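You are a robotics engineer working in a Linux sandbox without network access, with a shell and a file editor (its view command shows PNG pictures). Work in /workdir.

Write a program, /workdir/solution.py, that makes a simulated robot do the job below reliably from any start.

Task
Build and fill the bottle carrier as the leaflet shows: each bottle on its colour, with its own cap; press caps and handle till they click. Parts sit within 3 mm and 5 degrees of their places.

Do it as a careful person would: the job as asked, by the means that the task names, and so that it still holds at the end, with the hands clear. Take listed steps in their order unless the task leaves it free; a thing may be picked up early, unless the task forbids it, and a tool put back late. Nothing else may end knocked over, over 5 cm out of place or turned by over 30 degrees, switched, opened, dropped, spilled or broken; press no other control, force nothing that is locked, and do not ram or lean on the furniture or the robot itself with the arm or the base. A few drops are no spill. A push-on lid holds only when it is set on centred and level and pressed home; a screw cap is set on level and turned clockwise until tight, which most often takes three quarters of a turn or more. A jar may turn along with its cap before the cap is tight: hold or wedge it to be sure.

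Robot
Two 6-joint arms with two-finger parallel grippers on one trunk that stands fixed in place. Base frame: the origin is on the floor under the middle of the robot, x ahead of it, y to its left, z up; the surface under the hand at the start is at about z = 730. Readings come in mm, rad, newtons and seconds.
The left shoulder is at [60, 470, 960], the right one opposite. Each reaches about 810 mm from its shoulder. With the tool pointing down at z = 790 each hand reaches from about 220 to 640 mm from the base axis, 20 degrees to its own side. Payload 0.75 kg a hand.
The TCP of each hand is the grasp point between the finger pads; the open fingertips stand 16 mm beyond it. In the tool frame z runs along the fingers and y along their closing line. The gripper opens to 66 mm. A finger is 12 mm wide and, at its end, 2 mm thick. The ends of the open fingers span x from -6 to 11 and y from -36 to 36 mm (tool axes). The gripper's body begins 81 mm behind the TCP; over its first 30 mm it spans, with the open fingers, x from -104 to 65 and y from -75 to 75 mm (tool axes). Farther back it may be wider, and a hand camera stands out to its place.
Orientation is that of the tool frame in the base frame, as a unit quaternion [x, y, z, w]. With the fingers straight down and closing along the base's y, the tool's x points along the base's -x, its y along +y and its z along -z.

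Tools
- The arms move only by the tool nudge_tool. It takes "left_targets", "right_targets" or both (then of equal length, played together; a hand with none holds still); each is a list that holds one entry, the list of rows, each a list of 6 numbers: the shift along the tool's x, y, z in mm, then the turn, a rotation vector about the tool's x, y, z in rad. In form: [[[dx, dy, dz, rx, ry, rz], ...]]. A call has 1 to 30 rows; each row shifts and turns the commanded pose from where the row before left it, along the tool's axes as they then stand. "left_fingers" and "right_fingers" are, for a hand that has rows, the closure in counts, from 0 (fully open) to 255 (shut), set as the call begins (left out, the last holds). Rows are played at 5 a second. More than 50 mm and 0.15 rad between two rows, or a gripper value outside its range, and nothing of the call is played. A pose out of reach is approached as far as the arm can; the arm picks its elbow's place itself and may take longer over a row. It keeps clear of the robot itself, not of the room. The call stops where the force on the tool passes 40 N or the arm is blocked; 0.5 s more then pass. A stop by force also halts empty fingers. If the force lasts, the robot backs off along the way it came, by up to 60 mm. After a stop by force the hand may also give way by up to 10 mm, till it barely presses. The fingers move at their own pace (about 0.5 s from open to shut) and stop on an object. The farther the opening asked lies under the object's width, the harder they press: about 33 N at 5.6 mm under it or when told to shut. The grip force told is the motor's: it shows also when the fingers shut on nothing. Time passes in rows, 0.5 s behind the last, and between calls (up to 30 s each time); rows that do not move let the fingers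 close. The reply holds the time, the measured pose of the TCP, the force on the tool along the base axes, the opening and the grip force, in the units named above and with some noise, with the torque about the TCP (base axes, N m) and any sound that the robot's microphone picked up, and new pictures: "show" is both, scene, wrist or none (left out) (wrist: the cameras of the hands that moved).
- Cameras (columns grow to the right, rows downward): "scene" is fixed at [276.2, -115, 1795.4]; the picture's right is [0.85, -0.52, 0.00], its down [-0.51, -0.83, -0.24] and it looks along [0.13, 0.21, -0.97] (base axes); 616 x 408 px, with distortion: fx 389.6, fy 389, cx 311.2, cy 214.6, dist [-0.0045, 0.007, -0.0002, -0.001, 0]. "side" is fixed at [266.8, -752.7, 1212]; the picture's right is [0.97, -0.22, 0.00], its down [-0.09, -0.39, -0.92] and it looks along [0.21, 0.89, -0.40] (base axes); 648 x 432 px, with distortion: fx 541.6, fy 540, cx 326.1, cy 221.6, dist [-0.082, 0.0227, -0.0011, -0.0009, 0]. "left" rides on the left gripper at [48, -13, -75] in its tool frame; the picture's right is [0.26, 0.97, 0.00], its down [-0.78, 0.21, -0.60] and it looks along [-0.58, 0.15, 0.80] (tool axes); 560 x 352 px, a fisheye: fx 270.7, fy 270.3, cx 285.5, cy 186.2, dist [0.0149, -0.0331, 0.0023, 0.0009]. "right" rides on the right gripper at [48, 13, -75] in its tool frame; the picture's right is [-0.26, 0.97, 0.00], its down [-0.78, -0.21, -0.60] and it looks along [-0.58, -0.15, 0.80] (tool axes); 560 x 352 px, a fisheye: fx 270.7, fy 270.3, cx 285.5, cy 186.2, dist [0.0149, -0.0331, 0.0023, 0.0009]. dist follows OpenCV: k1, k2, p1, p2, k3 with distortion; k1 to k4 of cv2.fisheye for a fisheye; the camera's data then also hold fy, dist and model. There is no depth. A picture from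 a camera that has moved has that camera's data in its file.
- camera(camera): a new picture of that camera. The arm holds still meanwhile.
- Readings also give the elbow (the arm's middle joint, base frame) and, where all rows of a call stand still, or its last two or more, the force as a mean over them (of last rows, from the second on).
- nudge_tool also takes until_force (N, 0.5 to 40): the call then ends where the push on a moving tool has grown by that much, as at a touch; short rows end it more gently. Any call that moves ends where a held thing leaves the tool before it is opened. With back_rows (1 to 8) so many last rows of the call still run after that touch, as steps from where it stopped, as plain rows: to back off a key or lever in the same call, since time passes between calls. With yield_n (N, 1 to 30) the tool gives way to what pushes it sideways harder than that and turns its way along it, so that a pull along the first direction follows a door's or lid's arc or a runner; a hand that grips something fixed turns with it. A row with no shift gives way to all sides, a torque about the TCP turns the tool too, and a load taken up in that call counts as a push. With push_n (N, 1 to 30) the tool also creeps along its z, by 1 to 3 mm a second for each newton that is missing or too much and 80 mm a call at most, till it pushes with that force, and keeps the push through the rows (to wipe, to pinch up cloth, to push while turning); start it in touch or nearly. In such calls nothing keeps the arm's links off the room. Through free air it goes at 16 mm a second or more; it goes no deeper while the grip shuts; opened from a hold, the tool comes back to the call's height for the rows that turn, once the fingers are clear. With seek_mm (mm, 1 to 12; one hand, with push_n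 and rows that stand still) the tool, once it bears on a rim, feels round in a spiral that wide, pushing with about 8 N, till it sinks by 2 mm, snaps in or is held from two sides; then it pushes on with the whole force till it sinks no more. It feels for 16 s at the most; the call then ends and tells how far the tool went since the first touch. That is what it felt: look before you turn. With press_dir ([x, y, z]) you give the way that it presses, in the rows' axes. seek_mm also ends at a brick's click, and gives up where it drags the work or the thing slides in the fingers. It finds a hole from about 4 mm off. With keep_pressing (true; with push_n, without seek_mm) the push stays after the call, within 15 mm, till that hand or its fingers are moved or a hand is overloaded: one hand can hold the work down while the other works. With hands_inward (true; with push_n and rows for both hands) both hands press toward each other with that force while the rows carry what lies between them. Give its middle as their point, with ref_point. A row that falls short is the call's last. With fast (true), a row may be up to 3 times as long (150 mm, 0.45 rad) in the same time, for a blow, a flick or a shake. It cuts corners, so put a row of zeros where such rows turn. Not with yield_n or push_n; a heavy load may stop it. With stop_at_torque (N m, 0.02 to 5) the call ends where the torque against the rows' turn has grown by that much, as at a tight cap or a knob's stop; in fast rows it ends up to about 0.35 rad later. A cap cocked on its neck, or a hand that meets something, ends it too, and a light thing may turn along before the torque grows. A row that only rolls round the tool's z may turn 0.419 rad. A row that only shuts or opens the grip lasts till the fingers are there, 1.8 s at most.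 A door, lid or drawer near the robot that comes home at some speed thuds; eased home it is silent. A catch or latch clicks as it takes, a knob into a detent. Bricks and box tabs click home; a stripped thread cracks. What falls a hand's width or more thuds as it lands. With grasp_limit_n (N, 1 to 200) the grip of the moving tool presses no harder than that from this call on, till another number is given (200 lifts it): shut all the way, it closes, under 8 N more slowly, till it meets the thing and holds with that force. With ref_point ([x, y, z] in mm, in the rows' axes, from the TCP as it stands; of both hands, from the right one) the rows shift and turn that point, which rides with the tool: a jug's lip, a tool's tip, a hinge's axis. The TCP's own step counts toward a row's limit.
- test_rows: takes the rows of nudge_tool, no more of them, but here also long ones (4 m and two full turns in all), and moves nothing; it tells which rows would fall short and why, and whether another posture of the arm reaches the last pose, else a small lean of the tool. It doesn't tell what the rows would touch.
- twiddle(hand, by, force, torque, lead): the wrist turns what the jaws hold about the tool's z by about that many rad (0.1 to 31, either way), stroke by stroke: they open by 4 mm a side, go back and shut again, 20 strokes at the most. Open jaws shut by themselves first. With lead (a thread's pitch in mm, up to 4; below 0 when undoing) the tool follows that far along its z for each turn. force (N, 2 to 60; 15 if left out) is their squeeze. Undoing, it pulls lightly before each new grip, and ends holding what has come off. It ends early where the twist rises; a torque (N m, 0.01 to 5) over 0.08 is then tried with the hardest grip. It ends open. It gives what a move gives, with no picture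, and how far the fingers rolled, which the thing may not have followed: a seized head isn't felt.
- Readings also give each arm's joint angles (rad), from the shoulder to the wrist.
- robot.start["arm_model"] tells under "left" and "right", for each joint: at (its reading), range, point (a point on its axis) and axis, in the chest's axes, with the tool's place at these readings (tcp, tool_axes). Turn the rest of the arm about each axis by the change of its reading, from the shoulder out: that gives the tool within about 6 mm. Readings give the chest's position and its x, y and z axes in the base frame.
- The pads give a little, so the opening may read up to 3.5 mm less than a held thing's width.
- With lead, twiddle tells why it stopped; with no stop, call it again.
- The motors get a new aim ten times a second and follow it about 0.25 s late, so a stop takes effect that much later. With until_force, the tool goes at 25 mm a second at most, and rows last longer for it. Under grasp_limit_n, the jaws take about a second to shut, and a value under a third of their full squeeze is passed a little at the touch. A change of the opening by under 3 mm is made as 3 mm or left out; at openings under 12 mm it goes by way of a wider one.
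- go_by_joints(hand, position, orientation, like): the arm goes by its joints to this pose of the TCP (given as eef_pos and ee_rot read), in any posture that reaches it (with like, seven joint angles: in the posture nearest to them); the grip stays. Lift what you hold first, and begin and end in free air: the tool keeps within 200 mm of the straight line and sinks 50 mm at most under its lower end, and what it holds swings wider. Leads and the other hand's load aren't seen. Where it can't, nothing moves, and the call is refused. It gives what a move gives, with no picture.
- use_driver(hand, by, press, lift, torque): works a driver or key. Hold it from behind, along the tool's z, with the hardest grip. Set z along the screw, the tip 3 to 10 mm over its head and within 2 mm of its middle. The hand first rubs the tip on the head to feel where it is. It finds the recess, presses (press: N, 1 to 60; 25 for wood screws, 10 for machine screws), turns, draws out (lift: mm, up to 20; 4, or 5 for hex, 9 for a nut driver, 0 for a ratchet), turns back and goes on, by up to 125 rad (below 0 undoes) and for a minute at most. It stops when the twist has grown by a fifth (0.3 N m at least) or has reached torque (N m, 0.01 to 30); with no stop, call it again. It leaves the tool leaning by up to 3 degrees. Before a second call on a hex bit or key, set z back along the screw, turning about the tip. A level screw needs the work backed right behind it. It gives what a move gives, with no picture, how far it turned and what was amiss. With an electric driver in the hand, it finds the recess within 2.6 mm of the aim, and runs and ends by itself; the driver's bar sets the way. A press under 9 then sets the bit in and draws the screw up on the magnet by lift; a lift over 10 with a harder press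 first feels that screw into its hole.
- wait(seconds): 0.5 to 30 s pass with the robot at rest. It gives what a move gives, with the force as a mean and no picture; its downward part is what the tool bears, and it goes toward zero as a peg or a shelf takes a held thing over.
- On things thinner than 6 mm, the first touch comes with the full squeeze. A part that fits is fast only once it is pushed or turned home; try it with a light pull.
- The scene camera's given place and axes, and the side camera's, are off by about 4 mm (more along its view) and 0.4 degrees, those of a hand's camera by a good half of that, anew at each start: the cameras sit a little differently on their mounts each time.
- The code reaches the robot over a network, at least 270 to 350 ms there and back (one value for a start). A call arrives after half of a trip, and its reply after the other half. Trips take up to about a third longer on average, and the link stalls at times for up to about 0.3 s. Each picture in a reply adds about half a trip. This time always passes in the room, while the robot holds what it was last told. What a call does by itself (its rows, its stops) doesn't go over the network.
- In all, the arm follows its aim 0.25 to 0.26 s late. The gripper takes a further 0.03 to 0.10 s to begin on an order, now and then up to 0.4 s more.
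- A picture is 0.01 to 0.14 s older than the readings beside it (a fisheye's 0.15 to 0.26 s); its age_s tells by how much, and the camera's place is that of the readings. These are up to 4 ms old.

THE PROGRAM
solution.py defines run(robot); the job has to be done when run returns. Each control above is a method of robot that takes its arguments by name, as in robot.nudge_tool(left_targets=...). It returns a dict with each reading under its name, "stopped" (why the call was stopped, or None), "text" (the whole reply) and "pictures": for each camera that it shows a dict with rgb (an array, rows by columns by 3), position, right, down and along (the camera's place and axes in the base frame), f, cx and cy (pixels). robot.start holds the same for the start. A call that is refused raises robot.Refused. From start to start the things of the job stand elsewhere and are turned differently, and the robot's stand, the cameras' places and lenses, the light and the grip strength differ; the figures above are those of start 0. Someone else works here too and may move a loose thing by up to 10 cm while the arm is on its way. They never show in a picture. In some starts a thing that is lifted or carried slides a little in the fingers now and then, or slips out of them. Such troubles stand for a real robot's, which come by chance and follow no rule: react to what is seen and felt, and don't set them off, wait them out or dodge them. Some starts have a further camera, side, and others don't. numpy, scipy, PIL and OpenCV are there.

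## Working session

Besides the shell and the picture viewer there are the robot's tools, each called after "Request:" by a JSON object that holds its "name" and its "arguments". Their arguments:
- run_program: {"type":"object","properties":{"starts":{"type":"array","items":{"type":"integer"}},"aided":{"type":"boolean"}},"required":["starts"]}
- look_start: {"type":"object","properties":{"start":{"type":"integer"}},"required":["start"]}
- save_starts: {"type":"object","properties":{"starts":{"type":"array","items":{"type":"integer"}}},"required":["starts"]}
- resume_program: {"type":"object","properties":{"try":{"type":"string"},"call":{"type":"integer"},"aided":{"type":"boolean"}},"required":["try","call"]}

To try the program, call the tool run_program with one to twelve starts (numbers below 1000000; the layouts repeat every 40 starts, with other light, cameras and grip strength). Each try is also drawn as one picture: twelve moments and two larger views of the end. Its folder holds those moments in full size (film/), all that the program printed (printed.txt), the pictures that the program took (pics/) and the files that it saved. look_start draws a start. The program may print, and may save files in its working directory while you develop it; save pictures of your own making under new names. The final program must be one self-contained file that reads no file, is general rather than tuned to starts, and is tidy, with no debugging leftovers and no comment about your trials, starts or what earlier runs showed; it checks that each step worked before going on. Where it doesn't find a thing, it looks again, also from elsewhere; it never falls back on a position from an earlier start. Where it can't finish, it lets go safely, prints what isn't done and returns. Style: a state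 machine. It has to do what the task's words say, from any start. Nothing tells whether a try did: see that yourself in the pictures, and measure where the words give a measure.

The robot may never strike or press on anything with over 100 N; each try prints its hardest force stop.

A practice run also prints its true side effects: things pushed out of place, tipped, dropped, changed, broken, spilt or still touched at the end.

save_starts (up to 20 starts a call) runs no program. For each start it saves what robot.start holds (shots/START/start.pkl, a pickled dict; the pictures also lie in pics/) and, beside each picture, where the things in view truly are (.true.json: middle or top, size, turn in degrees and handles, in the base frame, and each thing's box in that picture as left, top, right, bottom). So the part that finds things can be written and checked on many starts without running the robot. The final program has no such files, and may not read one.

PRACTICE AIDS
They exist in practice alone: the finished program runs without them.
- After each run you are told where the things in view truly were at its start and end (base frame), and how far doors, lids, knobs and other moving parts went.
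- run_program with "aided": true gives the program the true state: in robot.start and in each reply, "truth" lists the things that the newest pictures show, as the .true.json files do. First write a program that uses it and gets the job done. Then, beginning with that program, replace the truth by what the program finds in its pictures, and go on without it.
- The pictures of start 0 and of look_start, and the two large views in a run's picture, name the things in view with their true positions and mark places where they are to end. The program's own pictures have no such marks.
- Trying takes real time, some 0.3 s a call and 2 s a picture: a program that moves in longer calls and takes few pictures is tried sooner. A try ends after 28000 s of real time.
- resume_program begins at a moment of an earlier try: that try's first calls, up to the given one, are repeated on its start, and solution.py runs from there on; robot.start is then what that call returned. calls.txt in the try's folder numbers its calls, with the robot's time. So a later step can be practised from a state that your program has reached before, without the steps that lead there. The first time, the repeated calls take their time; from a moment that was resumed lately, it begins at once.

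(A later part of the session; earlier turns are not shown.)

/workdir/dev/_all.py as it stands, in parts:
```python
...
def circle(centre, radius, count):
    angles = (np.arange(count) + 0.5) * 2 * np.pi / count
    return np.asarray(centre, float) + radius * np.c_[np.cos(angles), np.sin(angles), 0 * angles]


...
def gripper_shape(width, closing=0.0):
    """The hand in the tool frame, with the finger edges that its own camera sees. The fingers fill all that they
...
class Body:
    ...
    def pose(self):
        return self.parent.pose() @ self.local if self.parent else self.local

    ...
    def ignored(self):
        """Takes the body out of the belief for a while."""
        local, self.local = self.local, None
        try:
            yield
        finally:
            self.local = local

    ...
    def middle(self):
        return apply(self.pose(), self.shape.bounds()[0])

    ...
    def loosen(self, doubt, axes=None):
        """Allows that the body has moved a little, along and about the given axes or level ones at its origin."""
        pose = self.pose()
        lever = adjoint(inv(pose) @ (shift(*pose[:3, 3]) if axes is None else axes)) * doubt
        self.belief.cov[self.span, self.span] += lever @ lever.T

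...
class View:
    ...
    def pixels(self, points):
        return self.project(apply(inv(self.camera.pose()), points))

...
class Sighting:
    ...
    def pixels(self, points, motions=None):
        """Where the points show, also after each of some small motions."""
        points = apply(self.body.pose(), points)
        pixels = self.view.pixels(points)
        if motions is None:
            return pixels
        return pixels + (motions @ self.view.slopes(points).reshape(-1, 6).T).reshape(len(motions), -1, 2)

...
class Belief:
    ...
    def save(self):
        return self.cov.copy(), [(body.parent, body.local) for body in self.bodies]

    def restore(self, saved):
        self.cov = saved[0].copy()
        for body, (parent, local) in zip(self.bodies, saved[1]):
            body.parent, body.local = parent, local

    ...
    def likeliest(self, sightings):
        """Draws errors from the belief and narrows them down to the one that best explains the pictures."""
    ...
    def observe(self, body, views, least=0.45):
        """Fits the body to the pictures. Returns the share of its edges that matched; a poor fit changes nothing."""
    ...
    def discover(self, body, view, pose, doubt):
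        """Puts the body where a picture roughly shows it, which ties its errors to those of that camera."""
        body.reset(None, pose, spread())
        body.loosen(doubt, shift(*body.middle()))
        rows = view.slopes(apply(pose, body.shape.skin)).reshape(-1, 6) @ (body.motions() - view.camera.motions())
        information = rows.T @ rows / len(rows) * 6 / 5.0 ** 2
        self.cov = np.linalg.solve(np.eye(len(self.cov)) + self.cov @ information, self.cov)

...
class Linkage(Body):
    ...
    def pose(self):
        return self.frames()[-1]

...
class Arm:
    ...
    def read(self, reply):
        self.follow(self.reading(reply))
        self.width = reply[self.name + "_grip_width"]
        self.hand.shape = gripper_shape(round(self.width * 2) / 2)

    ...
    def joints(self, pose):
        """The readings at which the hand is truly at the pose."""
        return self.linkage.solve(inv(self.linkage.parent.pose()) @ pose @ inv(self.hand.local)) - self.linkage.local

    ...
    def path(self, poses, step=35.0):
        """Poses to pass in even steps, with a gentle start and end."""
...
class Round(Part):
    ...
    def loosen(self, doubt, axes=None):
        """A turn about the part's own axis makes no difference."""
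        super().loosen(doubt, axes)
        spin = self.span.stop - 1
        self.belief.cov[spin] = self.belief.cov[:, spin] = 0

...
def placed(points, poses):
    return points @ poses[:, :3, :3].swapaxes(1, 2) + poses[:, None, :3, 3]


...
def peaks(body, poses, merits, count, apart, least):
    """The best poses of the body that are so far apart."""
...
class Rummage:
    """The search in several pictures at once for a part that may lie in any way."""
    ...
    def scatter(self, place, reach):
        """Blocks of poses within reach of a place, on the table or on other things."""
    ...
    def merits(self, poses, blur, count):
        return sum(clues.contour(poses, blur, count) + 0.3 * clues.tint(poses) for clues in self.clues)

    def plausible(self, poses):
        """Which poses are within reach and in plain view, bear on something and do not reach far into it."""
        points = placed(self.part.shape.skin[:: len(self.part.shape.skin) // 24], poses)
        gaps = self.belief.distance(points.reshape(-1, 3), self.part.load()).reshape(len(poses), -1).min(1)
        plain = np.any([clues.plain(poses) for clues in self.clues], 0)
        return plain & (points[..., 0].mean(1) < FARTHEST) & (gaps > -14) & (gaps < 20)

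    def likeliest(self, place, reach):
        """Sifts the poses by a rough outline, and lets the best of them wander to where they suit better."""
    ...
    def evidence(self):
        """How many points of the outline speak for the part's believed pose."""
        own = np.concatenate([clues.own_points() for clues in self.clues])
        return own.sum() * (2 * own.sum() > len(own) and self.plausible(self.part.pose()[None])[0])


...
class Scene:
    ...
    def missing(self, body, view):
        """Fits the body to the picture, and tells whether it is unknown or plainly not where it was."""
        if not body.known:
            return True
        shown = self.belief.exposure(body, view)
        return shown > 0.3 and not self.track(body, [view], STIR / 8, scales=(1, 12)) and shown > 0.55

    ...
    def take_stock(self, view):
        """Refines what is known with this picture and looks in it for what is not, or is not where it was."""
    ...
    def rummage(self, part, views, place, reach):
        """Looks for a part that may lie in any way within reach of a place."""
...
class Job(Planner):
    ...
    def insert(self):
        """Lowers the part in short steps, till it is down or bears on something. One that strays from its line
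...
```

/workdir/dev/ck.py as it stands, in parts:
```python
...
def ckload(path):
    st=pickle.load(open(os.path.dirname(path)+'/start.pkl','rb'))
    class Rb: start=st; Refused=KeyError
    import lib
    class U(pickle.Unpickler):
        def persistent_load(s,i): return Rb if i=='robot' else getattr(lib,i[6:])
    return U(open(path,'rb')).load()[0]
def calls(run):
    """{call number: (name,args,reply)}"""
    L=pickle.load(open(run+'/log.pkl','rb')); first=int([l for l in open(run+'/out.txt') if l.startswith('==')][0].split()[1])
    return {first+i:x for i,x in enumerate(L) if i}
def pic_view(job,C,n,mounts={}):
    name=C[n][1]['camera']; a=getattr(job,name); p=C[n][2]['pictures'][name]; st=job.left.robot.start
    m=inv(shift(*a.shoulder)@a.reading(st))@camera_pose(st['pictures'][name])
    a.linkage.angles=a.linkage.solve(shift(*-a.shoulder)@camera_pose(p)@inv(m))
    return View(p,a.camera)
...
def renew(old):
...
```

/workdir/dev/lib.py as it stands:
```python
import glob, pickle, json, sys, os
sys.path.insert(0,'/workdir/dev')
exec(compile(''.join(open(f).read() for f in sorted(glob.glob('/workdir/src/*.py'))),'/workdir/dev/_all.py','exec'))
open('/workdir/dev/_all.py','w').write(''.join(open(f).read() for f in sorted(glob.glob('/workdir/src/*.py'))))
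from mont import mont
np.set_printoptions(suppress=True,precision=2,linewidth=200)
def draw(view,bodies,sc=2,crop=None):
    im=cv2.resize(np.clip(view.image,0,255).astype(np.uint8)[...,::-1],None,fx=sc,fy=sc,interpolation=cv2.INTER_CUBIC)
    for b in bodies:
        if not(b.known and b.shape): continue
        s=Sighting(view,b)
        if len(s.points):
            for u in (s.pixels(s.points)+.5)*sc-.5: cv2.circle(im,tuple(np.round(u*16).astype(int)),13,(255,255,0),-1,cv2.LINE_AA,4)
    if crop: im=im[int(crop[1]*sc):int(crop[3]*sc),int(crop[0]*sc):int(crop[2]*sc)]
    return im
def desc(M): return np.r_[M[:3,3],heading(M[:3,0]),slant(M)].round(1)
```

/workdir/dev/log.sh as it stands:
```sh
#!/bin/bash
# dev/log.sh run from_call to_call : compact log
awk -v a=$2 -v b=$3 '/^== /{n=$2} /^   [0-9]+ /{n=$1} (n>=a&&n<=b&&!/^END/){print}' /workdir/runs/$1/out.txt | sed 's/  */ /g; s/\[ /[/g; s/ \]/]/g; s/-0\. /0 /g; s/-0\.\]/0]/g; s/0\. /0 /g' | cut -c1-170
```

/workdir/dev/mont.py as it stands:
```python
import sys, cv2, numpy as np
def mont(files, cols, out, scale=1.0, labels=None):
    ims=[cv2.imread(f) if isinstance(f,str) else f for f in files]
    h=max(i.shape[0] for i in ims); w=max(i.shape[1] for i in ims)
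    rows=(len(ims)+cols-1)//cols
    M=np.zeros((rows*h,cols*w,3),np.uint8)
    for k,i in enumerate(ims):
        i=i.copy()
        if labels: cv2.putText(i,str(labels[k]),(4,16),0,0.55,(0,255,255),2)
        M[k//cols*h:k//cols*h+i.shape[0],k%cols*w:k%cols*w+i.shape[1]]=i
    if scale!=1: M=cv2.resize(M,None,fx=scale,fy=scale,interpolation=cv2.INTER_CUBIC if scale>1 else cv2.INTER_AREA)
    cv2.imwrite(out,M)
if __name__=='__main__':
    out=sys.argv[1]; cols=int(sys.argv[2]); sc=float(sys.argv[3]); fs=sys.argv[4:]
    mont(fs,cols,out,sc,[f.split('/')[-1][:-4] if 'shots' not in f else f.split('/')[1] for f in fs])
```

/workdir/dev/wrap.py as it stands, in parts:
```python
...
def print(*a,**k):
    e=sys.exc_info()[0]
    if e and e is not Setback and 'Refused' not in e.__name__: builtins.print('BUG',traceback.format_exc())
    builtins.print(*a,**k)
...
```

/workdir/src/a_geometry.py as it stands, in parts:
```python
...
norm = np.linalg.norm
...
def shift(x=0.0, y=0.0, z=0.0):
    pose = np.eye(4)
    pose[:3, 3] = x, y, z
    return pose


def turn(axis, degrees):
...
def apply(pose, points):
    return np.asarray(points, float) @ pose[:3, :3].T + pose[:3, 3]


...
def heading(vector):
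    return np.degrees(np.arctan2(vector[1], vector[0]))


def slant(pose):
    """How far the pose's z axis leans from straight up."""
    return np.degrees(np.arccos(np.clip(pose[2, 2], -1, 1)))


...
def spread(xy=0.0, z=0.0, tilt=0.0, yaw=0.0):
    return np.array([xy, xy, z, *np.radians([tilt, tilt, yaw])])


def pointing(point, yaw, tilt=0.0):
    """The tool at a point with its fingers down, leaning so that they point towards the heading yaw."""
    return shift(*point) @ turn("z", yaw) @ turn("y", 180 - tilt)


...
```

```bash
cd /workdir; dev/log.sh 035_start23 112 190 | grep -v "obs \(carrier\|name\|long\|handle\|blue\|white\|red\|orange\|yellow\|green\|purple\)" | cut -c1-110 | awk '{k=$1 $2 $3 $4; if (k==p && $1=="obs") {n++; if(n>3) next} else n=0; p=k; print}' | head -70; cat dev/ov.sh; ls runs/035_start23/ov | tr '\n' ' '
```

```text
 112 r t257 to [428. -105. 943.] err [-0.4 -1.4 -1.1] 0.3d F [0 0 -3.] 
== 112 locate short divider t=257 real=300 cpu=15
 113 r t261 to [365. -191. 974.] err [0.2 -0.4 -0.4] 0.2d F [4. 3. 1.] 
 114 r fingers 0 w 65.7 F 0.0
 115 l t269 to [346. 40 983.] err [-0.3 0.1 -0.1] 0.0d F [-3. 4. -1.] 
 obs short divider 0116r q=0.88 [0 0 0 0 0 0.]
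 obs short divider 0117l q=0.91 [-0.1 0 0 0 0 0]
 obs short divider 0116r q=0.86 [0.1 -0.1 0 0 0 0.]
 obs short divider 0117l q=0.90 [0 0.1 0 0 0 -0.1]
 118 l t286 to [300 330 1000.] err [0.6 -0.3 0] 0.3d F [4. -3. 0.] 
 119 r t290 to [452. -209. 974.] err [-1. 1.5 -0.1] 0.4d F [-5. -2. -2.] 
 120 l t295 to [346. 40 983.] err [-1.9 1.2 0.1] 0.3d F [-2. 4. -1.] 
 obs short divider 0121r q=0.73 [0 -0.1 0 0 0 0]
 obs short divider 0122l q=0.89 [0 0 0 0 0 0]
 obs short divider 0121r q=0.75 [0 0 0 0 0 0]
 obs short divider 0121r q=0.77 [5.8 -0.1 0 0 0 0.3]
 obs short divider 0122l q=0.90 [0.1 0.1 0 0 0 0]
 obs short divider 0121r+0122l q=0.48 [-5.2 0.4 -3.8 2.8 4.5 -1.3]
 obs short divider 0121r+0122l q=0.52 [0.4 -3.2 -0.4 -3.2 1. 0.1]
 obs short divider 0121r+0122l q=0.44 REJ 
 obs short divider 0121r+0122l q=0.49 [4.3 -4.2 10.7 0 -6.2 3.]
 123 l t314 to [300 330 1000.] err [0.5 0.7 0.5] 0.1d F [4. -2. 0.] 
 124 r t319 to [322. -112. 974.] err [-0.2 -0.8 -0.5] 0.2d F [4. 5. 0.] 
 125 l t325 to [386. 56. 983.] err [-0.2 0.7 -0.1] 0.4d F [-3. 4. -1.] 
 obs short divider 0126r q=0.86 [-0.2 -0.2 0 0 0 0]
 obs short divider 0127l q=0.84 [0 0 0 0 0 0.]
 obs short divider 0126r q=0.86 [-0.1 -0.1 0 0 0 0]
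 obs short divider 0127l q=0.84 [0 0.1 0 0 0 0.]
 obs short divider 0126r+0127l q=0.69 [11.5 -5. 3. -12.7 -2.2 0.7]
 obs short divider 0126r+0127l q=0.64 [0.9 -0.2 -0.3 -0.4 -0.8 0]
 128 r t341 to [300 -330 1000.] err [0.6 0.9 0.6] 0.4d F [4. 3. 1.] 
 129 l t346 to [406. 346. 974.] err [1. -0.9 -0.2] 0.5d F [4. -2. 0] 
 obs short divider 0130l q=0.56 [4.3 -1.5 -5.1 -3.1 -3.8 2.6]
 obs short divider 0130l q=0.58 [1.6 -0.5 -2. 0 -0.9 0.3]
 obs short divider 0130l q=0.71 [3.7 12.3 -11.1 11.1 1.3 6.2]
 obs short divider 0130l q=0.79 [0.6 0.2 -2.5 -1.8 0.4 0.5]
 131 l t354 to [404. 258. 974.] err [-1. 0.6 0.6] 0.1d F [-3. 2. 0.] 
 133 l t363 to [475. 402. 974.] err [-0.3 0.8 0.1] 0.2d F [-4. 0 -1.] 
 135 l t373 to [284. 114. 974.] err [1.1 0.9 0.8] 0.4d F [3. -4. 0.] 
 136 r t377 to [263. -134. 983.] err [-1.6 0.1 0.7] 0.4d F [-1. -4. 0] 
 obs short divider 0138r q=0.89 [0.1 0 0 0 0 0.]
 obs short divider 0137l q=0.87 [0 -0.1 0 0 0 0.]
 obs short divider 0138r q=0.89 [0.1 0 0 0 0 0.]
 obs short divider 0137l+0138r q=0.43 REJ 
 obs short divider 0137l+0138r q=0.44 REJ 
 obs short divider 0137l+0138r q=0.51 [-1.1 2.6 1.7 1.1 0.2 -1.4]
 obs short divider 0137l+0138r q=0.53 [-0.1 -0.2 0.3 -0.2 0.3 0.1]
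 139 r t394 to [300 -330 1000.] err [1. -0.4 -0.3] 0.3d F [4. 2. 0] 
 140 l t397 to [228. 45. 974.] err [0 1.2 -0.1] 0.2d F [-1. 4. -1.] 
 141 r t401 to [263. -134. 983.] err [-1.7 -0.5 -0.1] 0.6d F [-2. -3. 0] 
 obs short divider 0143r q=0.89 [0 0 0 0 0 0.]
 obs short divider 0143r q=0.89 [0 0 0 0 0 0.]
 obs short divider 0142l+0143r q=0.46 [4.7 -0.1 -2.6 -0.9 -4.6 0.3]
 obs short divider 0142l+0143r q=0.45 REJ 
 obs short divider 0142l+0143r q=0.45 [1.3 3.1 -3.7 1.1 -0.7 -1.]
 obs short divider 0142l+0143r q=0.46 [0.2 -0.1 -0.8 -1.7 -1.4 -0.4]
 144 r t418 to [300 -330 1000.] err [0.5 1.4 0.5] 0.2d F [3. 2. 0.] 
 145 l t423 to [372. 116. 974.] err [1.7 1.1 -0.4] 0.3d F [-4. 4. -1.] 
 146 r t427 to [263. -134. 983.] err [0.3 0.2 0.3] 0.2d F [-1. -3. -1.] 
 obs short divider 0147l q=0.83 [0 0 0 0 0 0.]
 obs short divider 0148r q=0.90 [0 0 0 0 0 0.]
 obs short divider 0147l q=0.84 [0 0 0 0 0 0.]
 obs short divider 0148r q=0.91 [0 0 0 0 0 0.]
 obs short divider 0147l+0148r q=0.30 REJ 
 obs short divider 0147l+0148r q=0.32 REJ 
 obs short divider 0147l+0148r q=0.30 REJ 
 obs short divider 0147l+0148r q=0.43 REJ 
 149 l t446 to [300 330 1000.] err [0.2 1. -0.1] 0.1d F [3. -2. 0.] 
 150 r t450 to [414. -311. 974.] err [0 -0.4 -0.9] 0.3d F [-4. -2. -1.] 
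 obs short divider 0151r q=0.85 [-0.2 0.1 0 0 0 0.]
#!/bin/bash
# ov.sh run from to [cols scale]
cd /workdir/dev; f=$(ls ../runs/$1/ov/*.jpg | awk -F/ -v a=$2 -v b=$3 '{n=substr($NF,1,4)+0; if(n>=a&&n<=b)print}'); python mont.py /tmp/m.png ${4:-3} ${5:-0.62} $f
0005l.jpg 0011r.jpg 0013l.jpg 0015l.jpg 0017l.jpg 0019l.jpg 0022r.jpg 0024r.jpg 0026r.jpg 0029l.jpg 0031l.jpg 0033l.jpg 0036l.jpg 0038l.jpg 0048l.jpg 0050l.jpg 0052l.jpg 0054l.jpg 0057r.jpg 0059r.jpg 0061r.jpg 0066r.jpg 0068r.jpg 0077l.jpg 0078r.jpg 0080l.jpg 0081r.jpg 0092l.jpg 0093r.jpg 0097r.jpg 0099r.jpg 0116r.jpg 0117l.jpg 0121r.jpg 0122l.jpg 0126r.jpg 0127l.jpg 0130l.jpg 0132l.jpg 0134l.jpg 0137l.jpg 0138r.jpg 0142l.jpg 0143r.jpg 0147l.jpg 0148r.jpg 0151r.jpg 0153r.jpg 0155r.jpg 0158l.jpg 0160l.jpg 0162l.jpg 0167r.jpg 0168l.jpg 0172r.jpg 0173l.jpg 0177r.jpg 0178l.jpg 0182r.jpg 0184r.jpg 0186r.jpg 
```

```bash
cd /workdir; dev/ov.sh 035_start23 116 127 2 0.8
```

```text
(no output)
```

View /tmp/m.png

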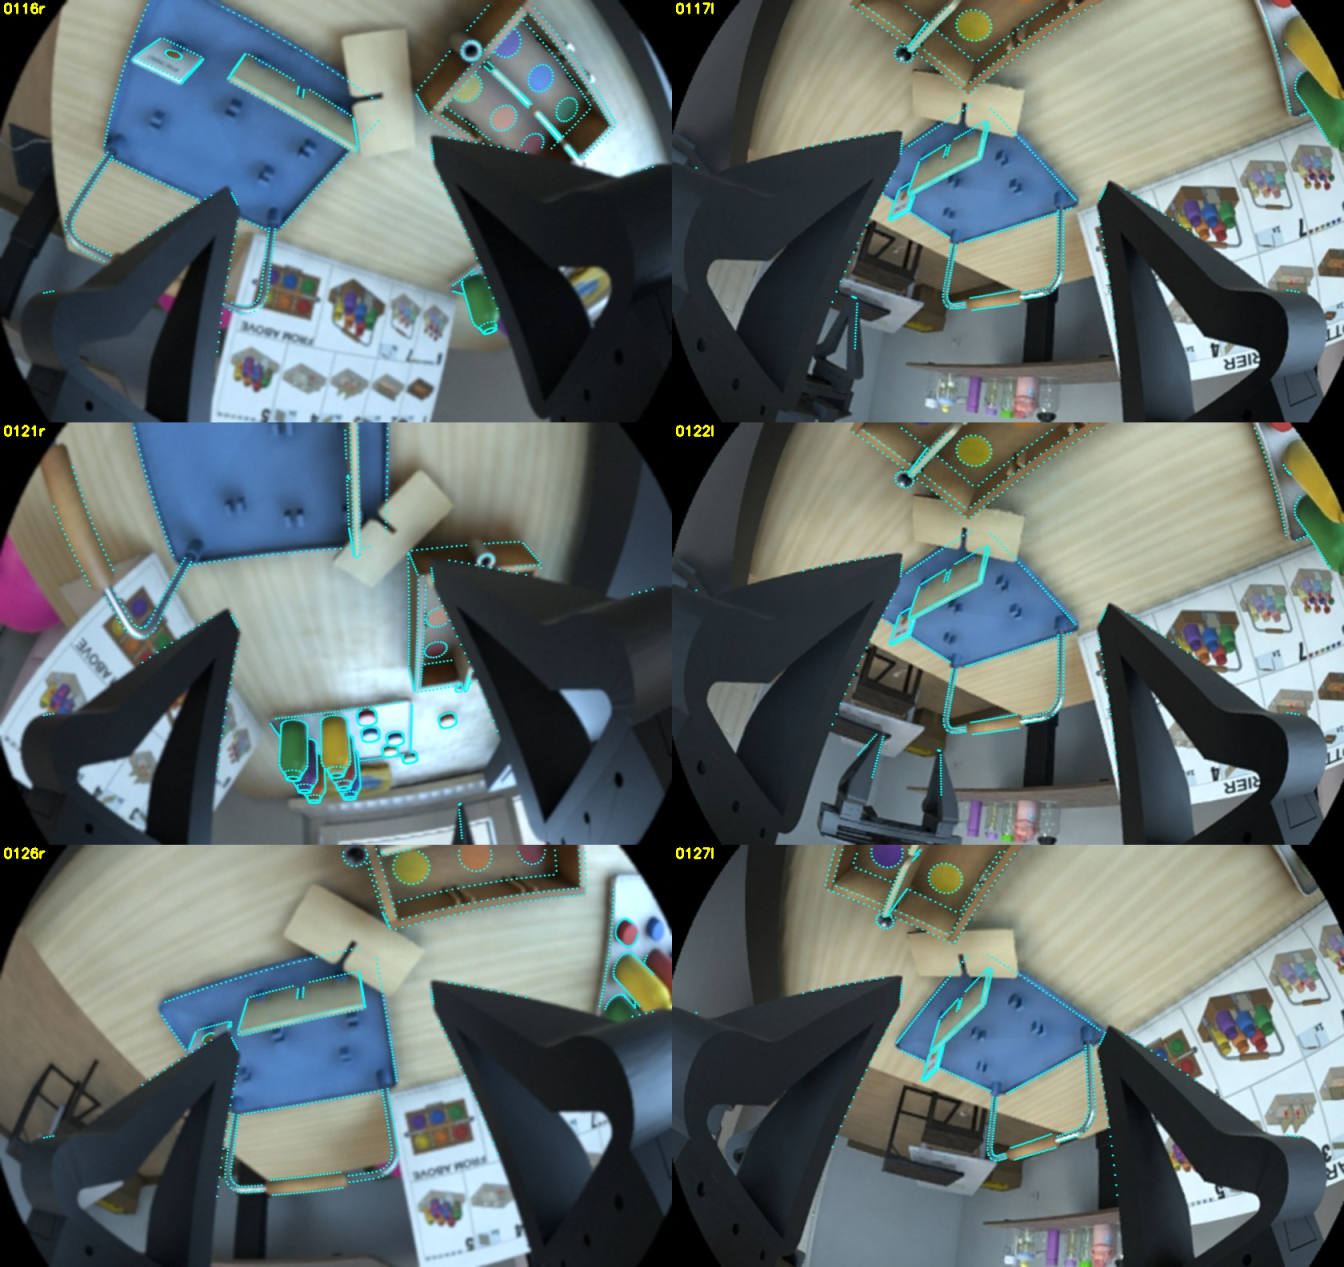

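```bash
cd /workdir; ls dev/*.py | tr '\n' ' '; cat > /tmp/t23.py <<'E'
import sys; sys.path.insert(0,'/workdir/dev')
from ck import *
import time
np.set_printoptions(suppress=True,precision=2,linewidth=200)
run='/workdir/runs/035_start23'
C=calls(run)
j=renew(ckload(run+'/ck/0112_locate.pkl'))
p=j.part
for n in (116,121,126):
    views=[pic_view(j,C,n),pic_view(j,C,n+1)]
    for v in views:
        j.take_stock(v)
    # truth-ish
    best=None
    sv=j.belief.save()
    for yaw in range(0,360,10):
      for lean in (90,98,82):
        P=shift(397,-115,746)@turn('z',yaw)@turn('x',lean)@shift(0,0,-30)
        with p.ignored(): R=Rummage(views,p)  if best is None else R
        m=R.merits(P[None],3.5,28)[0]
        if best is None or m>best[0]: best=m,yaw,lean,P
    print(n,'truth-ish',best[:3])
    j.belief.discover(p,views[0],best[3],spread(8,8,5,5)); q=j.belief.observe(p,views,0); p.loosen(p.shake,shift(*p.middle())); q2=j.belief.observe(p,views,0)
    P=p.pose(); print('  q',q,q2,p.middle(),heading(P[:3,0]),slant(P),'ev',R.evidence(),'plaus',R.plausible(P[None]),'merit',R.merits(P[None],3.5,28),R.merits(P[None],2.0,60))
    j.belief.restore(sv)
    with p.ignored():
        t=time.time(); poses=R.likeliest(np.array([428,-105,750.]),240)
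        print('  cands',time.time()-t)
        for Q in poses: print('   ',apply(Q,R.middle),round(heading(Q[:3,0])),round(slant(Q)),R.merits(Q[None],2.0,60))
E
OMP_NUM_THREADS=1 python /tmp/t23.py
```

```text
dev/_all.py dev/b1.py dev/b2.py dev/belerr.py dev/c1.py dev/ck.py dev/d1.py dev/d2.py dev/d3.py dev/d4.py dev/d5.py dev/d6.py dev/d7.py dev/e1.py dev/e2.py dev/e3.py dev/e4.py dev/e5.py dev/ed.py dev/err.py dev/ev.py dev/even.py dev/exp_base.py dev/f2.py dev/f3.py dev/fake.py dev/geo.py dev/h1.py dev/lag.py dev/lag2.py dev/lib.py dev/m1.py dev/m10.py dev/m11.py dev/m12.py dev/m13.py dev/m14.py dev/m15.py dev/m16.py dev/m17.py dev/m18.py dev/m2.py dev/m3.py dev/m4.py dev/m5.py dev/m6.py dev/m7.py dev/m8.py dev/m9.py dev/mkset.py dev/mont.py dev/off.py dev/plate.py dev/plot.py dev/rel.py dev/ring.py dev/st.py dev/t1.py dev/t2.py dev/t3.py dev/t4.py dev/t_fall.py dev/t_rum.py dev/tr.py dev/wrap.py dev/x_rum.py dev/x_rum2.py 116 truth-ish (np.float64(0.5297239947338749), 220, 90)
  q 0.916955017301038 0.9204152249134948 [ 398.72 -112.49  745.17] -140.73955937595247 97.45510080003461 ev 250.24805 plaus [ True] merit [0.54] [0.54]
  cands 8.592796802520752
121 truth-ish (np.float64(0.5229260554916665), 220, 82)
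  q 0.8705035971223022 0.8714285714285714 [ 398.64 -112.74  745.47] -140.60094664899182 97.74687861251073 ev 238.46191 plaus [ True] merit [0.55] [0.55]
  cands 7.600833177566528
    [ 198.58 -173.29  780.54] 86 44 [0.65]
    [ 195.62 -182.7   767.96] -71 143 [0.61]
    [ 182.19 -172.5   759.59] -89 140 [0.61]
    [642.82 110.03 757.83] 71 136 [0.6]
    [ 205.75 -162.43  787.88] 92 41 [0.6]
    [ 194.14 -198.25  762.97] -76 151 [0.57]
    [ 224.57 -164.22  790.62] 78 42 [0.57]
    [ 203.07 -145.67  774.98] 89 37 [0.55]
126 truth-ish (np.float64(0.5061974899707261), 220, 90)
  q 0.9188311688311688 0.9150326797385621 [ 398.64 -112.67  745.33] -140.64598458243586 97.79561248081791 ev 261.79492 plaus [ True] merit [0.54] [0.52]
  cands 7.211536407470703
```

```bash
cd /workdir; cat dev/t_rum.py; echo ------; cat dev/mkset.py; echo -----; cat dev/x_rum2.py | head -50; ls runs | sed 's/_start.*//' | sort | uniq -c | tail -14; df -h /workdir | tail -1
```

```text
from ck import *
import time
run='../runs/028_start16'; C=calls(run); ims=[]
_o=Belief.observe
for n in (500,502,504):
    j=renew(ckload(run+'/ck/0496_locate.pkl')); p=j.part; place=p.middle()
    v=pic_view(j,C,n); j.take_stock(v); print(n,'after stock',desc(p.pose()),p.parent and p.parent.name, j.track(p,[v],STIR/4,scales=(1,)))
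    def ob(s,b,vs,least=.45):
        q=_o(s,b,vs,least)
        if b is p: print('    ',desc(b.pose()),q and round(q,2),round(j.overlap(p),1))
        return q
    Belief.observe=ob
    t=time.time(); r=j.rummage(p,v,place,240); Belief.observe=_o
    print(r,f'{time.time()-t:.1f}s',desc(p.pose()),[x['centre'] for x in C[n][2]['truth'] if 'yellow juice cap' in x['name']])
    im=draw(v,[p,j.carrier],1.5); cv2.imwrite(f'/tmp/r{n}.png',im)
------
"""collect far views of dropped parts: (run, ck, call, part index, truth centre)"""
from ck import *
import re
S=[]
for run in sorted(glob.glob('../runs/'+sys.argv[1]+'_start*')):
    C=calls(run); lines=open(run+'/out.txt').read().split('\n'); states=[(int(l.split()[1]),l.split()[2]) for l in lines if l.startswith('==')]
    for i,l in enumerate(lines):
        if l.startswith('EMULATED'):
            n0=next(int(x.split()[1]) for x in lines[i:] if x.startswith('==') and 'locate' in x)
            j=ckload(f'{run}/ck/{n0:04d}_locate.pkl'); p=j.part
            T=eval(next(x for x in lines[i:] if 'TRUTH' in x).split('TRUTH')[1])
            others=[q.middle() for q in j.parts if q is not p and q.known and q.name==p.name]
            if not T: continue
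            c=np.array(max(T,key=lambda t:min([norm(o-t[1]) for o in others],default=0))[1])
            end=next((n for n,s in states if n>n0 and s in('carry','hand_over')),1e9)
            for n in sorted(C):
                if n0<n<end and C[n][0]=='camera':
                    st=[s for m,s in states if m<n][-1]
                    if st!='locate': continue
                    tt=[t for t in C[n][2].get('truth') or [] if all(w in t['name'] for w in p.name.split()) and norm(np.array(t['centre'])-c)<3]
                    v=pic_view(j,C,n); px=v.pixels(c[None])
                    vis=bool(j.belief.visible(v,c[None]+[0,0,6],p)[0]); d=norm(v.camera.pose()[:3,3]-c)
                    if vis and tt and d<480: S.append((run,n0,n,p.name,c,tt[0]['tilt'],round(d)))
pickle.dump(S,open('set.pkl','wb'))
for s in S: print(s)
-----
from ck import *
import time
S=pickle.load(open(os.environ.get('SET','set.pkl'),'rb')); CC={}
LOG=[]
_bo=Job.best_of
def bo(self,body,poses,fit):
    def f(pose):
        Q.clear(); m=fit(pose); own=np.concatenate([k.own_points() for k in R.clues])
        LOG.append((m,Q[-1] or 0,len(own),own.mean() if len(own) else 0,R.plausible(body.pose()[None])[0],norm(body.middle()-c),slant(body.pose()))); return m
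    return _bo(self,body,poses,f)
Job.best_of=bo
Q=[]; _o=Belief.observe
def ob(self,*a,**k): q=_o(self,*a,**k); Q.append(q); return q
Belief.observe=ob
_ri=Rummage.__init__
def ri(self,*a):
    global R; R=self; _ri(self,*a)
Rummage.__init__=ri
pairs=[]
for run in sorted({s[0] for s in S}):
    C=calls(run)
    for key in sorted({s[1] for s in S if s[0]==run}):
        ks=[k for k,s in enumerate(S) if s[0]==run and s[1]==key]
        L=[k for k in ks if C[S[k][2]][1]['camera']=='left']; Rr=[k for k in ks if k not in L]
        pairs+=[(l,r) for l in L[:2] for r in Rr[:2]]
for k,(l,r) in list(enumerate(pairs))[eval(sys.argv[1])]:
    run,n0,n,name,c,tilt,d=S[r]
    if run not in CC: CC={run:calls(run)}
    j=renew(ckload(f'{run}/ck/{n0:04d}_locate.pkl')); p=j.part; vs=[pic_view(j,CC[run],S[i][2]) for i in (r,l)]
    for a in j.arms: a.hand.shape=gripper_shape(66.)
    for v in vs: j.belief.observe(j.carrier,[v],.7)
    t=time.time(); LOG.clear()
    ok=j.rummage(p,vs,c+np.random.default_rng(k).uniform(-1,1,3)*60,240)
    LOG.sort(key=lambda r:(-r[0],-r[1]))
    print(k,run[-2:],n,S[l][2],name,tilt,d,S[l][6],f'{time.time()-t:.0f}s','NONE' if not ok else 'GOOD' if norm(p.middle()-c)<25 else 'FALSE',' | '.join(f'm{m:.1f} q{q:.2f} n{n} f{f:.1f} p{int(pl)} d{e:.0f} s{s:.0f}' for m,q,n,f,pl,e,s in LOG[:2]))
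    cv2.imwrite(f'/tmp/k{k:02d}.png',np.vstack([draw(v,[p],1.) for v in vs]))
      1 022
      1 023
      1 024
      1 025
      4 026
      8 027
     12 028
      8 029
     10 030
     12 031
     10 032
      1 033
      1 034
     10 035
/dev/vda        252G   74G  7.6G  91% /
```

```bash
cd /workdir; du -sh runs/* | sort -k2 | awk '{split($2,a,"_"); v=$1; u=substr(v,length(v)); n=substr(v,1,length(v)-1); if(u=="G")n*=1024; if(u=="K")n/=1024; s[a[1]]+=n} END{for(k in s) print k, int(s[k])"M"}' | sort | tr '\n' ' '; du -sh /workdir /tmp 2>/dev/null; du -sh runs/035_start23/*
```

```text
runs/003 11M runs/004 20M runs/005 114M runs/006 4M runs/007 17M runs/008 25M runs/009 11M runs/010 21M runs/011 90M runs/012 52M runs/013 59M runs/014 645M runs/015 4M runs/016 3M runs/017 283M runs/018 8M runs/019 34M runs/020 504M runs/021 106M runs/022 212M runs/023 166M runs/024 773M runs/025 181M runs/026 4363M runs/027 4875M runs/028 6532M runs/029 87M runs/030 78M runs/031 25292M runs/032 23859M runs/033 579M runs/034 380M runs/035 5669M 73G	/workdir
38M	/tmp
4.0K	runs/035_start23/calls.txt
281M	runs/035_start23/ck
3.2M	runs/035_start23/film
1.5M	runs/035_start23/film.png
38M	runs/035_start23/log.pkl
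60K	runs/035_start23/out.txt
4.0M	runs/035_start23/ov
16M	runs/035_start23/pics
0	runs/035_start23/printed.txt
124K	runs/035_start23/solution.py
```

```bash
cd /workdir; grep -h -A1 "EMULATED" runs/0{27,28,29,30,32,35}_start*/out.txt | grep -c EMULATED; for r in runs/0{27,28,29,30,32,35}_start*; do echo -n "$(basename $r):$(grep -c EMULATED $r/out.txt) "; done
```

```text
67
027_start0:0 027_start10:0 027_start2:0 027_start3:0 027_start5:0 027_start6:0 027_start7:0 027_start9:0 028_start11:0 028_start12:0 028_start13:0 028_start14:0 028_start15:0 028_start16:0 028_start17:0 028_start18:0 028_start19:0 028_start20:0 028_start21:0 028_start22:0 029_start23:2 029_start24:1 029_start25:2 029_start26:2 029_start27:1 029_start28:4 029_start29:1 029_start30:1 030_start23:1 030_start24:1 030_start26:1 030_start27:1 030_start29:3 030_start30:1 030_start31:1 030_start32:1 030_start33:1 030_start34:1 032_start12:0 032_start13:1 032_start14:3 032_start15:2 032_start16:3 032_start17:4 032_start18:4 032_start19:3 032_start20:1 032_start21:5 035_start22:1 035_start23:1 035_start24:1 035_start26:1 035_start27:2 035_start29:2 035_start30:2 035_start32:2 035_start35:0 035_start36:3 
```

```bash
cd /workdir; rm -rf runs/0{14,17,20,21,22,23,24,25,26,27,28,31}_start*/ck; find runs/032_start*/ck runs/035_start*/ck -name '*.pkl' ! -name '*_locate.pkl' ! -name 'start.pkl' ! -name '*_choose.pkl' -delete; df -h /workdir | tail -1; ls runs/029_start23 runs/030_start23; ls runs/029_start23/ck runs/030_start23/ck | head -20; ls -la dev/*.pkl
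```

```text
/dev/vda        252G   12G   70G  15% /
runs/029_start23:
calls.txt
ck
film.png
out.txt
ov
printed.txt
solution.py

runs/030_start23:
calls.txt
ck
film.png
out.txt
ov
printed.txt
solution.py
runs/029_start23/ck:
start.pkl

runs/030_start23/ck:
start.pkl
-rw-r--r-- 1 agent agent   102772 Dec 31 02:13 dev/err5.pkl
-rw-r--r-- 1 agent agent     4756 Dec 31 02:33 dev/fing.pkl
-rw-r--r-- 1 agent agent  2442970 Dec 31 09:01 dev/joints.pkl
-rw-r--r-- 1 agent agent      770 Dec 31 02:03 dev/poses1.pkl
-rw-r--r-- 1 agent agent     1519 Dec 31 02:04 dev/poses2.pkl
-rw-r--r-- 1 agent agent     1259 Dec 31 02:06 dev/poses4.pkl
-rw-r--r-- 1 agent agent     2609 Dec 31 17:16 dev/set.pkl
-rw-r--r-- 1 agent agent     2556 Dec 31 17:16 dev/set29.pkl
-rw-r--r-- 1 agent agent 14210810 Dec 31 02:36 dev/t1.pkl
```

```bash
cd /workdir/dev; cat > mkset2.py <<'E'
"""groups of far views of dropped parts -> /tmp/set/*.pkl"""
from ck import *
os.makedirs('/workdir/dev/set',exist_ok=True)
S=[]
for run in sorted(glob.glob('/workdir/runs/03[25]_start*')):
    lines=open(run+'/out.txt').read().split('\n')
    if not any(l.startswith('EMULATED') for l in lines): continue
    C=calls(run); states=[(int(l.split()[1]),l.split()[2]) for l in lines if l.startswith('==')]
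    for i,l in enumerate(lines):
        if l.startswith('EMULATED'):
            n0=next((int(x.split()[1]) for x in lines[i:] if x.startswith('==') and 'locate' in x),None)
            if n0 is None: continue
            j=renew(ckload(f'{run}/ck/{n0:04d}_locate.pkl')); p=j.part
            end=next((n for n,s in states if n>n0),1e9)
            others=[q.middle() for q in j.parts if q is not p and q.known and q.name==p.name]
            T=eval(next(x for x in lines[i:] if 'TRUTH' in x).split('TRUTH')[1])
            cams=[n for n in sorted(C) if n0<n<=end and C[n][0]=='camera']
            if T: c=np.array(max(T,key=lambda t:min([norm(o-t[1]) for o in others],default=0))[1]); tilt=max(T,key=lambda t:min([norm(o-t[1]) for o in others],default=0))[2]
            else: c=None; tilt=None
            groups=[]
            for n in cams:
                if groups and groups[-1][-1]==n-1: groups[-1].append(n)
                else: groups.append([n])
            k=0
            for g in groups[:3]:
                vs=[pic_view(j,C,n) for n in g]
                tgt=p.arm.pose()[:3,3] if 0 else None
                key=f'{run[-11:]}_{n0}_{g[0]}'
                pickle.dump({n:C[n] for n in g},open(f'/workdir/dev/set/{key}.pkl','wb'))
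                d=None if c is None else [round(norm(v.camera.pose()[:3,3]-c)) for v in vs]
                S.append((key,run,n0,g,p.name,c,tilt,d)); print(key,g,p.name,c,tilt,d)
pickle.dump(S,open('set2.pkl','wb'))
E
OMP_NUM_THREADS=1 python mkset2.py | cut -c1-110 | awk '{print}' | sed 's/_start//' | head -130
```

```text
Traceback (most recent call last):
  File "/workdir/dev/mkset2.py", line 8, in <module>
    C=calls(run); states=[(int(l.split()[1]),l.split()[2]) for l in lines if l.startswith('==')]
  File "/workdir/dev/ck.py", line 13, in calls
    L=pickle.load(open(run+'/log.pkl','rb')); first=int([l for l in open(run+'/out.txt') if l.startswith('==')][0].split()[1])
                  ~~~~^^^^^^^^^^^^^^^^^^^^^
FileNotFoundError: [Errno 2] No such file or directory: '/workdir/runs/032_start13/log.pkl'
```

```bash
cd /workdir/dev; ls ../runs/03[25]_start*/log.pkl; sed -i "s#    if not any(l.startswith('EMULATED') for l in lines): continue#    if not any(l.startswith('EMULATED') for l in lines) or not os.path.exists(run+'/log.pkl'): continue#" mkset2.py; OMP_NUM_THREADS=1 python mkset2.py | cut -c1-110 | sed 's/_start//' | head -130
```

```text
../runs/035_start22/log.pkl
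../runs/035_start23/log.pkl
../runs/035_start24/log.pkl
../runs/035_start26/log.pkl
../runs/035_start27/log.pkl
../runs/035_start29/log.pkl
../runs/035_start30/log.pkl
../runs/035_start32/log.pkl
../runs/035_start35/log.pkl
../runs/035_start36/log.pkl
03522_82_87 [87, 88] long divider [ 566. -136.  745.] 90 [372, 377]
03522_82_94 [94, 95] long divider [ 566. -136.  745.] 90 [253, 338]
03522_82_101 [101, 102] long divider [ 566. -136.  745.] 90 [252, 339]
03523_112_116 [116, 117] short divider [ 397. -115.  746.] 98 [321, 368]
03523_112_121 [121, 122] short divider [ 397. -115.  746.] 98 [331, 369]
03523_112_126 [126, 127] short divider [ 397. -115.  746.] 98 [320, 374]
03524_76_79 [79] long divider [ 553. -172.  759.] 45 [338]
03524_76_81 [81] long divider [ 553. -172.  759.] 45 [354]
03524_76_85 [85, 86] long divider [ 553. -172.  759.] 45 [259, 494]
03526_110_114 [114, 115] short divider [ 499. -147.  767.] 1 [309, 388]
03526_110_119 [119, 120] short divider [ 499. -147.  767.] 1 [245, 386]
03526_110_124 [124, 125] short divider [ 499. -147.  767.] 1 [202, 428]
03527_91_95 [95, 96] long divider [454. -90. 770.] 6 [340, 337]
03527_91_100 [100, 101] long divider [454. -90. 770.] 6 [257, 335]
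03527_91_105 [105, 106] long divider [454. -90. 770.] 6 [259, 334]
03527_193_198 [198, 199] short divider [ 315. -106.  793.] 90 [259, 363]
03527_193_203 [203, 204] short divider [ 315. -106.  793.] 90 [277, 364]
03527_193_209 [209, 210] short divider [ 315. -106.  793.] 90 [283, 391]
03529_76_81 [81, 82] long divider [ 498. -120.  771.] 7 [333, 335]
03529_76_88 [88, 89] long divider [ 498. -120.  771.] 7 [254, 334]
03529_76_95 [95, 96] long divider [ 498. -120.  771.] 7 [257, 335]
03529_205_210 [210, 211] name plate [429. -49. 755.] 90 [372, 335]
03529_205_215 [215, 216] name plate [429. -49. 755.] 90 [196, 312]
03529_205_220 [220, 221] name plate [429. -49. 755.] 90 [199, 313]
03530_78_82 [82, 83] long divider [416. -55. 760.] 0 [359, 334]
03530_78_87 [87, 88] long divider [416. -55. 760.] 0 [256, 332]
03530_78_92 [92, 93] long divider [416. -55. 760.] 0 [259, 331]
03530_143_150 [150, 151] short divider [ 509. -292.  752.] 98 [338, 448]
03530_143_157 [157, 158] short divider [ 509. -292.  752.] 98 [296, 449]
03530_143_162 [162] short divider [ 509. -292.  752.] 98 [231]
03532_78_82 [82, 83] long divider [441. -24. 741.] 90 [382, 366]
03532_78_87 [87, 88] long divider [441. -24. 741.] 90 [256, 337]
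03532_78_92 [92, 93] long divider [441. -24. 741.] 90 [256, 337]
03532_158_163 [163, 164] short divider [560.   4. 732.] 90 [463, 467]
03532_158_168 [168, 169] short divider [560.   4. 732.] 90 [402, 465]
03532_158_173 [173, 174] short divider [560.   4. 732.] 90 [480, 465]
03536_103_107 [107, 108] long divider [447. -10. 742.] 71 [381, 348]
03536_103_112 [112, 113] long divider [447. -10. 742.] 71 [256, 337]
03536_103_117 [117, 118] long divider [447. -10. 742.] 71 [257, 336]
03536_214_220 [220, 221] short divider [ 430. -120.  746.] 83 [324, 390]
03536_214_225 [225, 226] short divider [ 430. -120.  746.] 83 [227, 309]
03536_214_230 [230, 231] short divider [ 430. -120.  746.] 83 [231, 348]
03536_294_299 [299, 300] name plate [ 531. -140.  738.] 90 [366, 399]
03536_294_305 [305, 306] name plate [ 531. -140.  738.] 90 [197, 359]
03536_294_312 [312, 313] name plate [ 531. -140.  738.] 90 [197, 318]
```

```bash
cd /workdir/dev; cat > t_set.py <<'E'
from ck import *
import time
S=pickle.load(open('set2.pkl','rb'))
if os.environ.get('PATCH'): 
    import lib; exec(open(os.environ['PATCH']).read(),vars(lib))
def load(s):
    key,run,n0,g,name,c,tilt,d=s
    j=renew(ckload(f'{run}/ck/{n0:04d}_locate.pkl')); p=j.part
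    C=pickle.load(open(f'/workdir/dev/set/{key}.pkl','rb'))
    for a in j.arms: a.hand.shape=gripper_shape(66.)
    place=p.arm.pose()[:3,3].copy()
    if len(g)==1:
        a=getattr(j,C[g[0]][1]['camera']).fellow; a.linkage.angles=a.joints(pointing((300,330*a.side,1000),-30*a.side))
    vs=[pic_view(j,C,n) for n in g]
    for v in vs:
        for b in (j.carrier,*j.boards,j.handle):
            if b.known: j.missing(b,v)
    return j,p,vs,place
if __name__=='__main__':
  for k,s in list(enumerate(S))[eval(sys.argv[1])]:
    j,p,vs,place=load(s); c=s[5]; t=time.time()
    ok=j.rummage(p,vs,place,240)
    print(k,s[0],p.name,s[6],f'{time.time()-t:.0f}s','NONE' if not ok else 'GOOD' if norm(p.middle()-c)<15 else 'FALSE',p.middle().round() if ok else '',flush=True)
E
export OMP_NUM_THREADS=1; (python t_set.py "slice(0,None,2)" > /tmp/a0.txt 2>&1 &); python t_set.py "slice(1,None,2)" > /tmp/a1.txt 2>&1; sleep 15; sort -n /tmp/a0.txt /tmp/a1.txt
```

```text
0 035_start22_82_87 long divider 90 9s GOOD [ 569. -130.  744.]
1 035_start22_82_94 long divider 90 7s GOOD [ 568. -128.  745.]
2 035_start22_82_101 long divider 90 6s GOOD [ 566. -131.  744.]
3 035_start23_112_116 short divider 98 9s NONE 
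4 035_start23_112_121 short divider 98 9s NONE 
5 035_start23_112_126 short divider 98 8s NONE 
6 035_start24_76_79 long divider 45 3s NONE 
7 035_start24_76_81 long divider 45 4s GOOD [ 558. -177.  757.]
8 035_start24_76_85 long divider 45 8s NONE 
9 035_start26_110_114 short divider 1 9s NONE 
10 035_start26_110_119 short divider 1 8s NONE 
11 035_start26_110_124 short divider 1 9s NONE 
12 035_start27_91_95 long divider 6 10s GOOD [453. -94. 769.]
13 035_start27_91_100 long divider 6 9s GOOD [453. -94. 770.]
14 035_start27_91_105 long divider 6 9s GOOD [453. -94. 769.]
15 035_start27_193_198 short divider 90 9s NONE 
16 035_start27_193_203 short divider 90 10s NONE 
17 035_start27_193_209 short divider 90 5s NONE 
18 035_start29_76_81 long divider 7 9s GOOD [ 505. -121.  770.]
19 035_start29_76_88 long divider 7 8s GOOD [ 505. -121.  770.]
20 035_start29_76_95 long divider 7 8s GOOD [ 504. -120.  770.]
21 035_start29_205_210 name plate 90 15s GOOD [434. -53. 754.]
22 035_start29_205_215 name plate 90 11s NONE 
23 035_start29_205_220 name plate 90 12s FALSE [438. -57. 744.]
24 035_start30_78_82 long divider 0 12s GOOD [420. -60. 758.]
25 035_start30_78_87 long divider 0 11s GOOD [421. -59. 759.]
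26 035_start30_78_92 long divider 0 10s GOOD [420. -58. 760.]
27 035_start30_143_150 short divider 98 8s NONE 
28 035_start30_143_157 short divider 98 8s GOOD [ 510. -296.  752.]
29 035_start30_143_162 short divider 98 2s GOOD [ 510. -296.  752.]
30 035_start32_78_82 long divider 90 12s GOOD [443. -24. 740.]
31 035_start32_78_87 long divider 90 10s GOOD [443. -24. 741.]
32 035_start32_78_92 long divider 90 10s GOOD [442. -23. 741.]
33 035_start32_158_163 short divider 90 10s NONE 
34 035_start32_158_168 short divider 90 10s NONE 
35 035_start32_158_173 short divider 90 9s NONE 
36 035_start36_103_107 long divider 71 12s GOOD [450.  -9. 742.]
37 035_start36_103_112 long divider 71 10s GOOD [450.  -9. 741.]
38 035_start36_103_117 long divider 71 10s GOOD [450.  -9. 742.]
39 035_start36_214_220 short divider 83 10s GOOD [ 434. -120.  746.]
40 035_start36_214_225 short divider 83 8s NONE 
41 035_start36_214_230 short divider 83 9s GOOD [ 434. -120.  746.]
42 035_start36_294_299 name plate 90 13s GOOD [ 533. -139.  739.]
43 035_start36_294_305 name plate 90 11s GOOD [ 533. -139.  739.]
```

```bash
cd /workdir/dev; cat > t_set2.py <<'E'
from t_set import *
np.set_printoptions(suppress=True,precision=2,linewidth=200)
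ims=[]
for k in eval(sys.argv[1]):
    s=S[k]; j,p,vs,place=load(s); c=s[5]
    with p.ignored():
        R=Rummage(vs,p)
        poses, merits = np.zeros((0, 4, 4)), np.zeros(0)
        for block in R.scatter(place,240):
            poses, merits = np.r_[poses, block], np.r_[merits, R.merits(block, 3.5, 28)]
        o=np.argsort(-merits); poses,merits=poses[o],merits[o]
        mid=placed(R.middle[None],poses)[:,0]; near=np.flatnonzero((norm(mid-c,axis=1)<12)&(abs(np.degrees(np.arccos(poses[:,2,2]))-s[6])<20))
        pl=R.plausible(poses[:10000])
        print(k,len(poses),'rank of true',near[:3],merits[near[:3]],'top',merits[[0,1000,10000]],'plausible share',pl.mean(), 'rank among plausible',pl[:near[0]].sum() if len(near) else None)
        top=peaks(p,poses[:10000][pl],merits[:10000][pl],12,R.radius/2,0.05)
    row=[]
    for v in vs:
        im=np.clip(v.image,0,255).astype(np.uint8)[...,::-1].copy()
        for P in top:
            q=v.pixels(apply(P,[(-p.half,0,0),(p.half,0,0),(p.half,0,60),(-p.half,0,60)])); cv2.polylines(im,[q.round().astype(np.int32)],True,(0,0,255),1)
        cv2.circle(im,tuple(v.pixels(c[None])[0].round().astype(int)),4,(0,255,0),-1); row.append(im)
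    ims.append(np.hstack((row*2)[:2]))
cv2.imwrite('/tmp/m.png',np.vstack(ims))
E
OMP_NUM_THREADS=1 python t_set2.py "[3,9,15,33]"
```

```text
3 1282464 rank of true [ 4763  9088 19016] [0.44 0.39 0.33] top [0.67 0.53 0.38] plausible share 0.6234 rank among plausible 3004
9 1118016 rank of true [14505 22588 24400] [0.34 0.31 0.3 ] top [0.66 0.48 0.37] plausible share 0.6745 rank among plausible 6745
15 1190880 rank of true [53619 82793 87663] [0.23 0.2  0.2 ] top [0.58 0.44 0.33] plausible share 0.6288 rank among plausible 6288
33 1115424 rank of true [ 5471  9447 11515] [0.4  0.36 0.35] top [0.66 0.49 0.36] plausible share 0.5426 rank among plausible 2533
```

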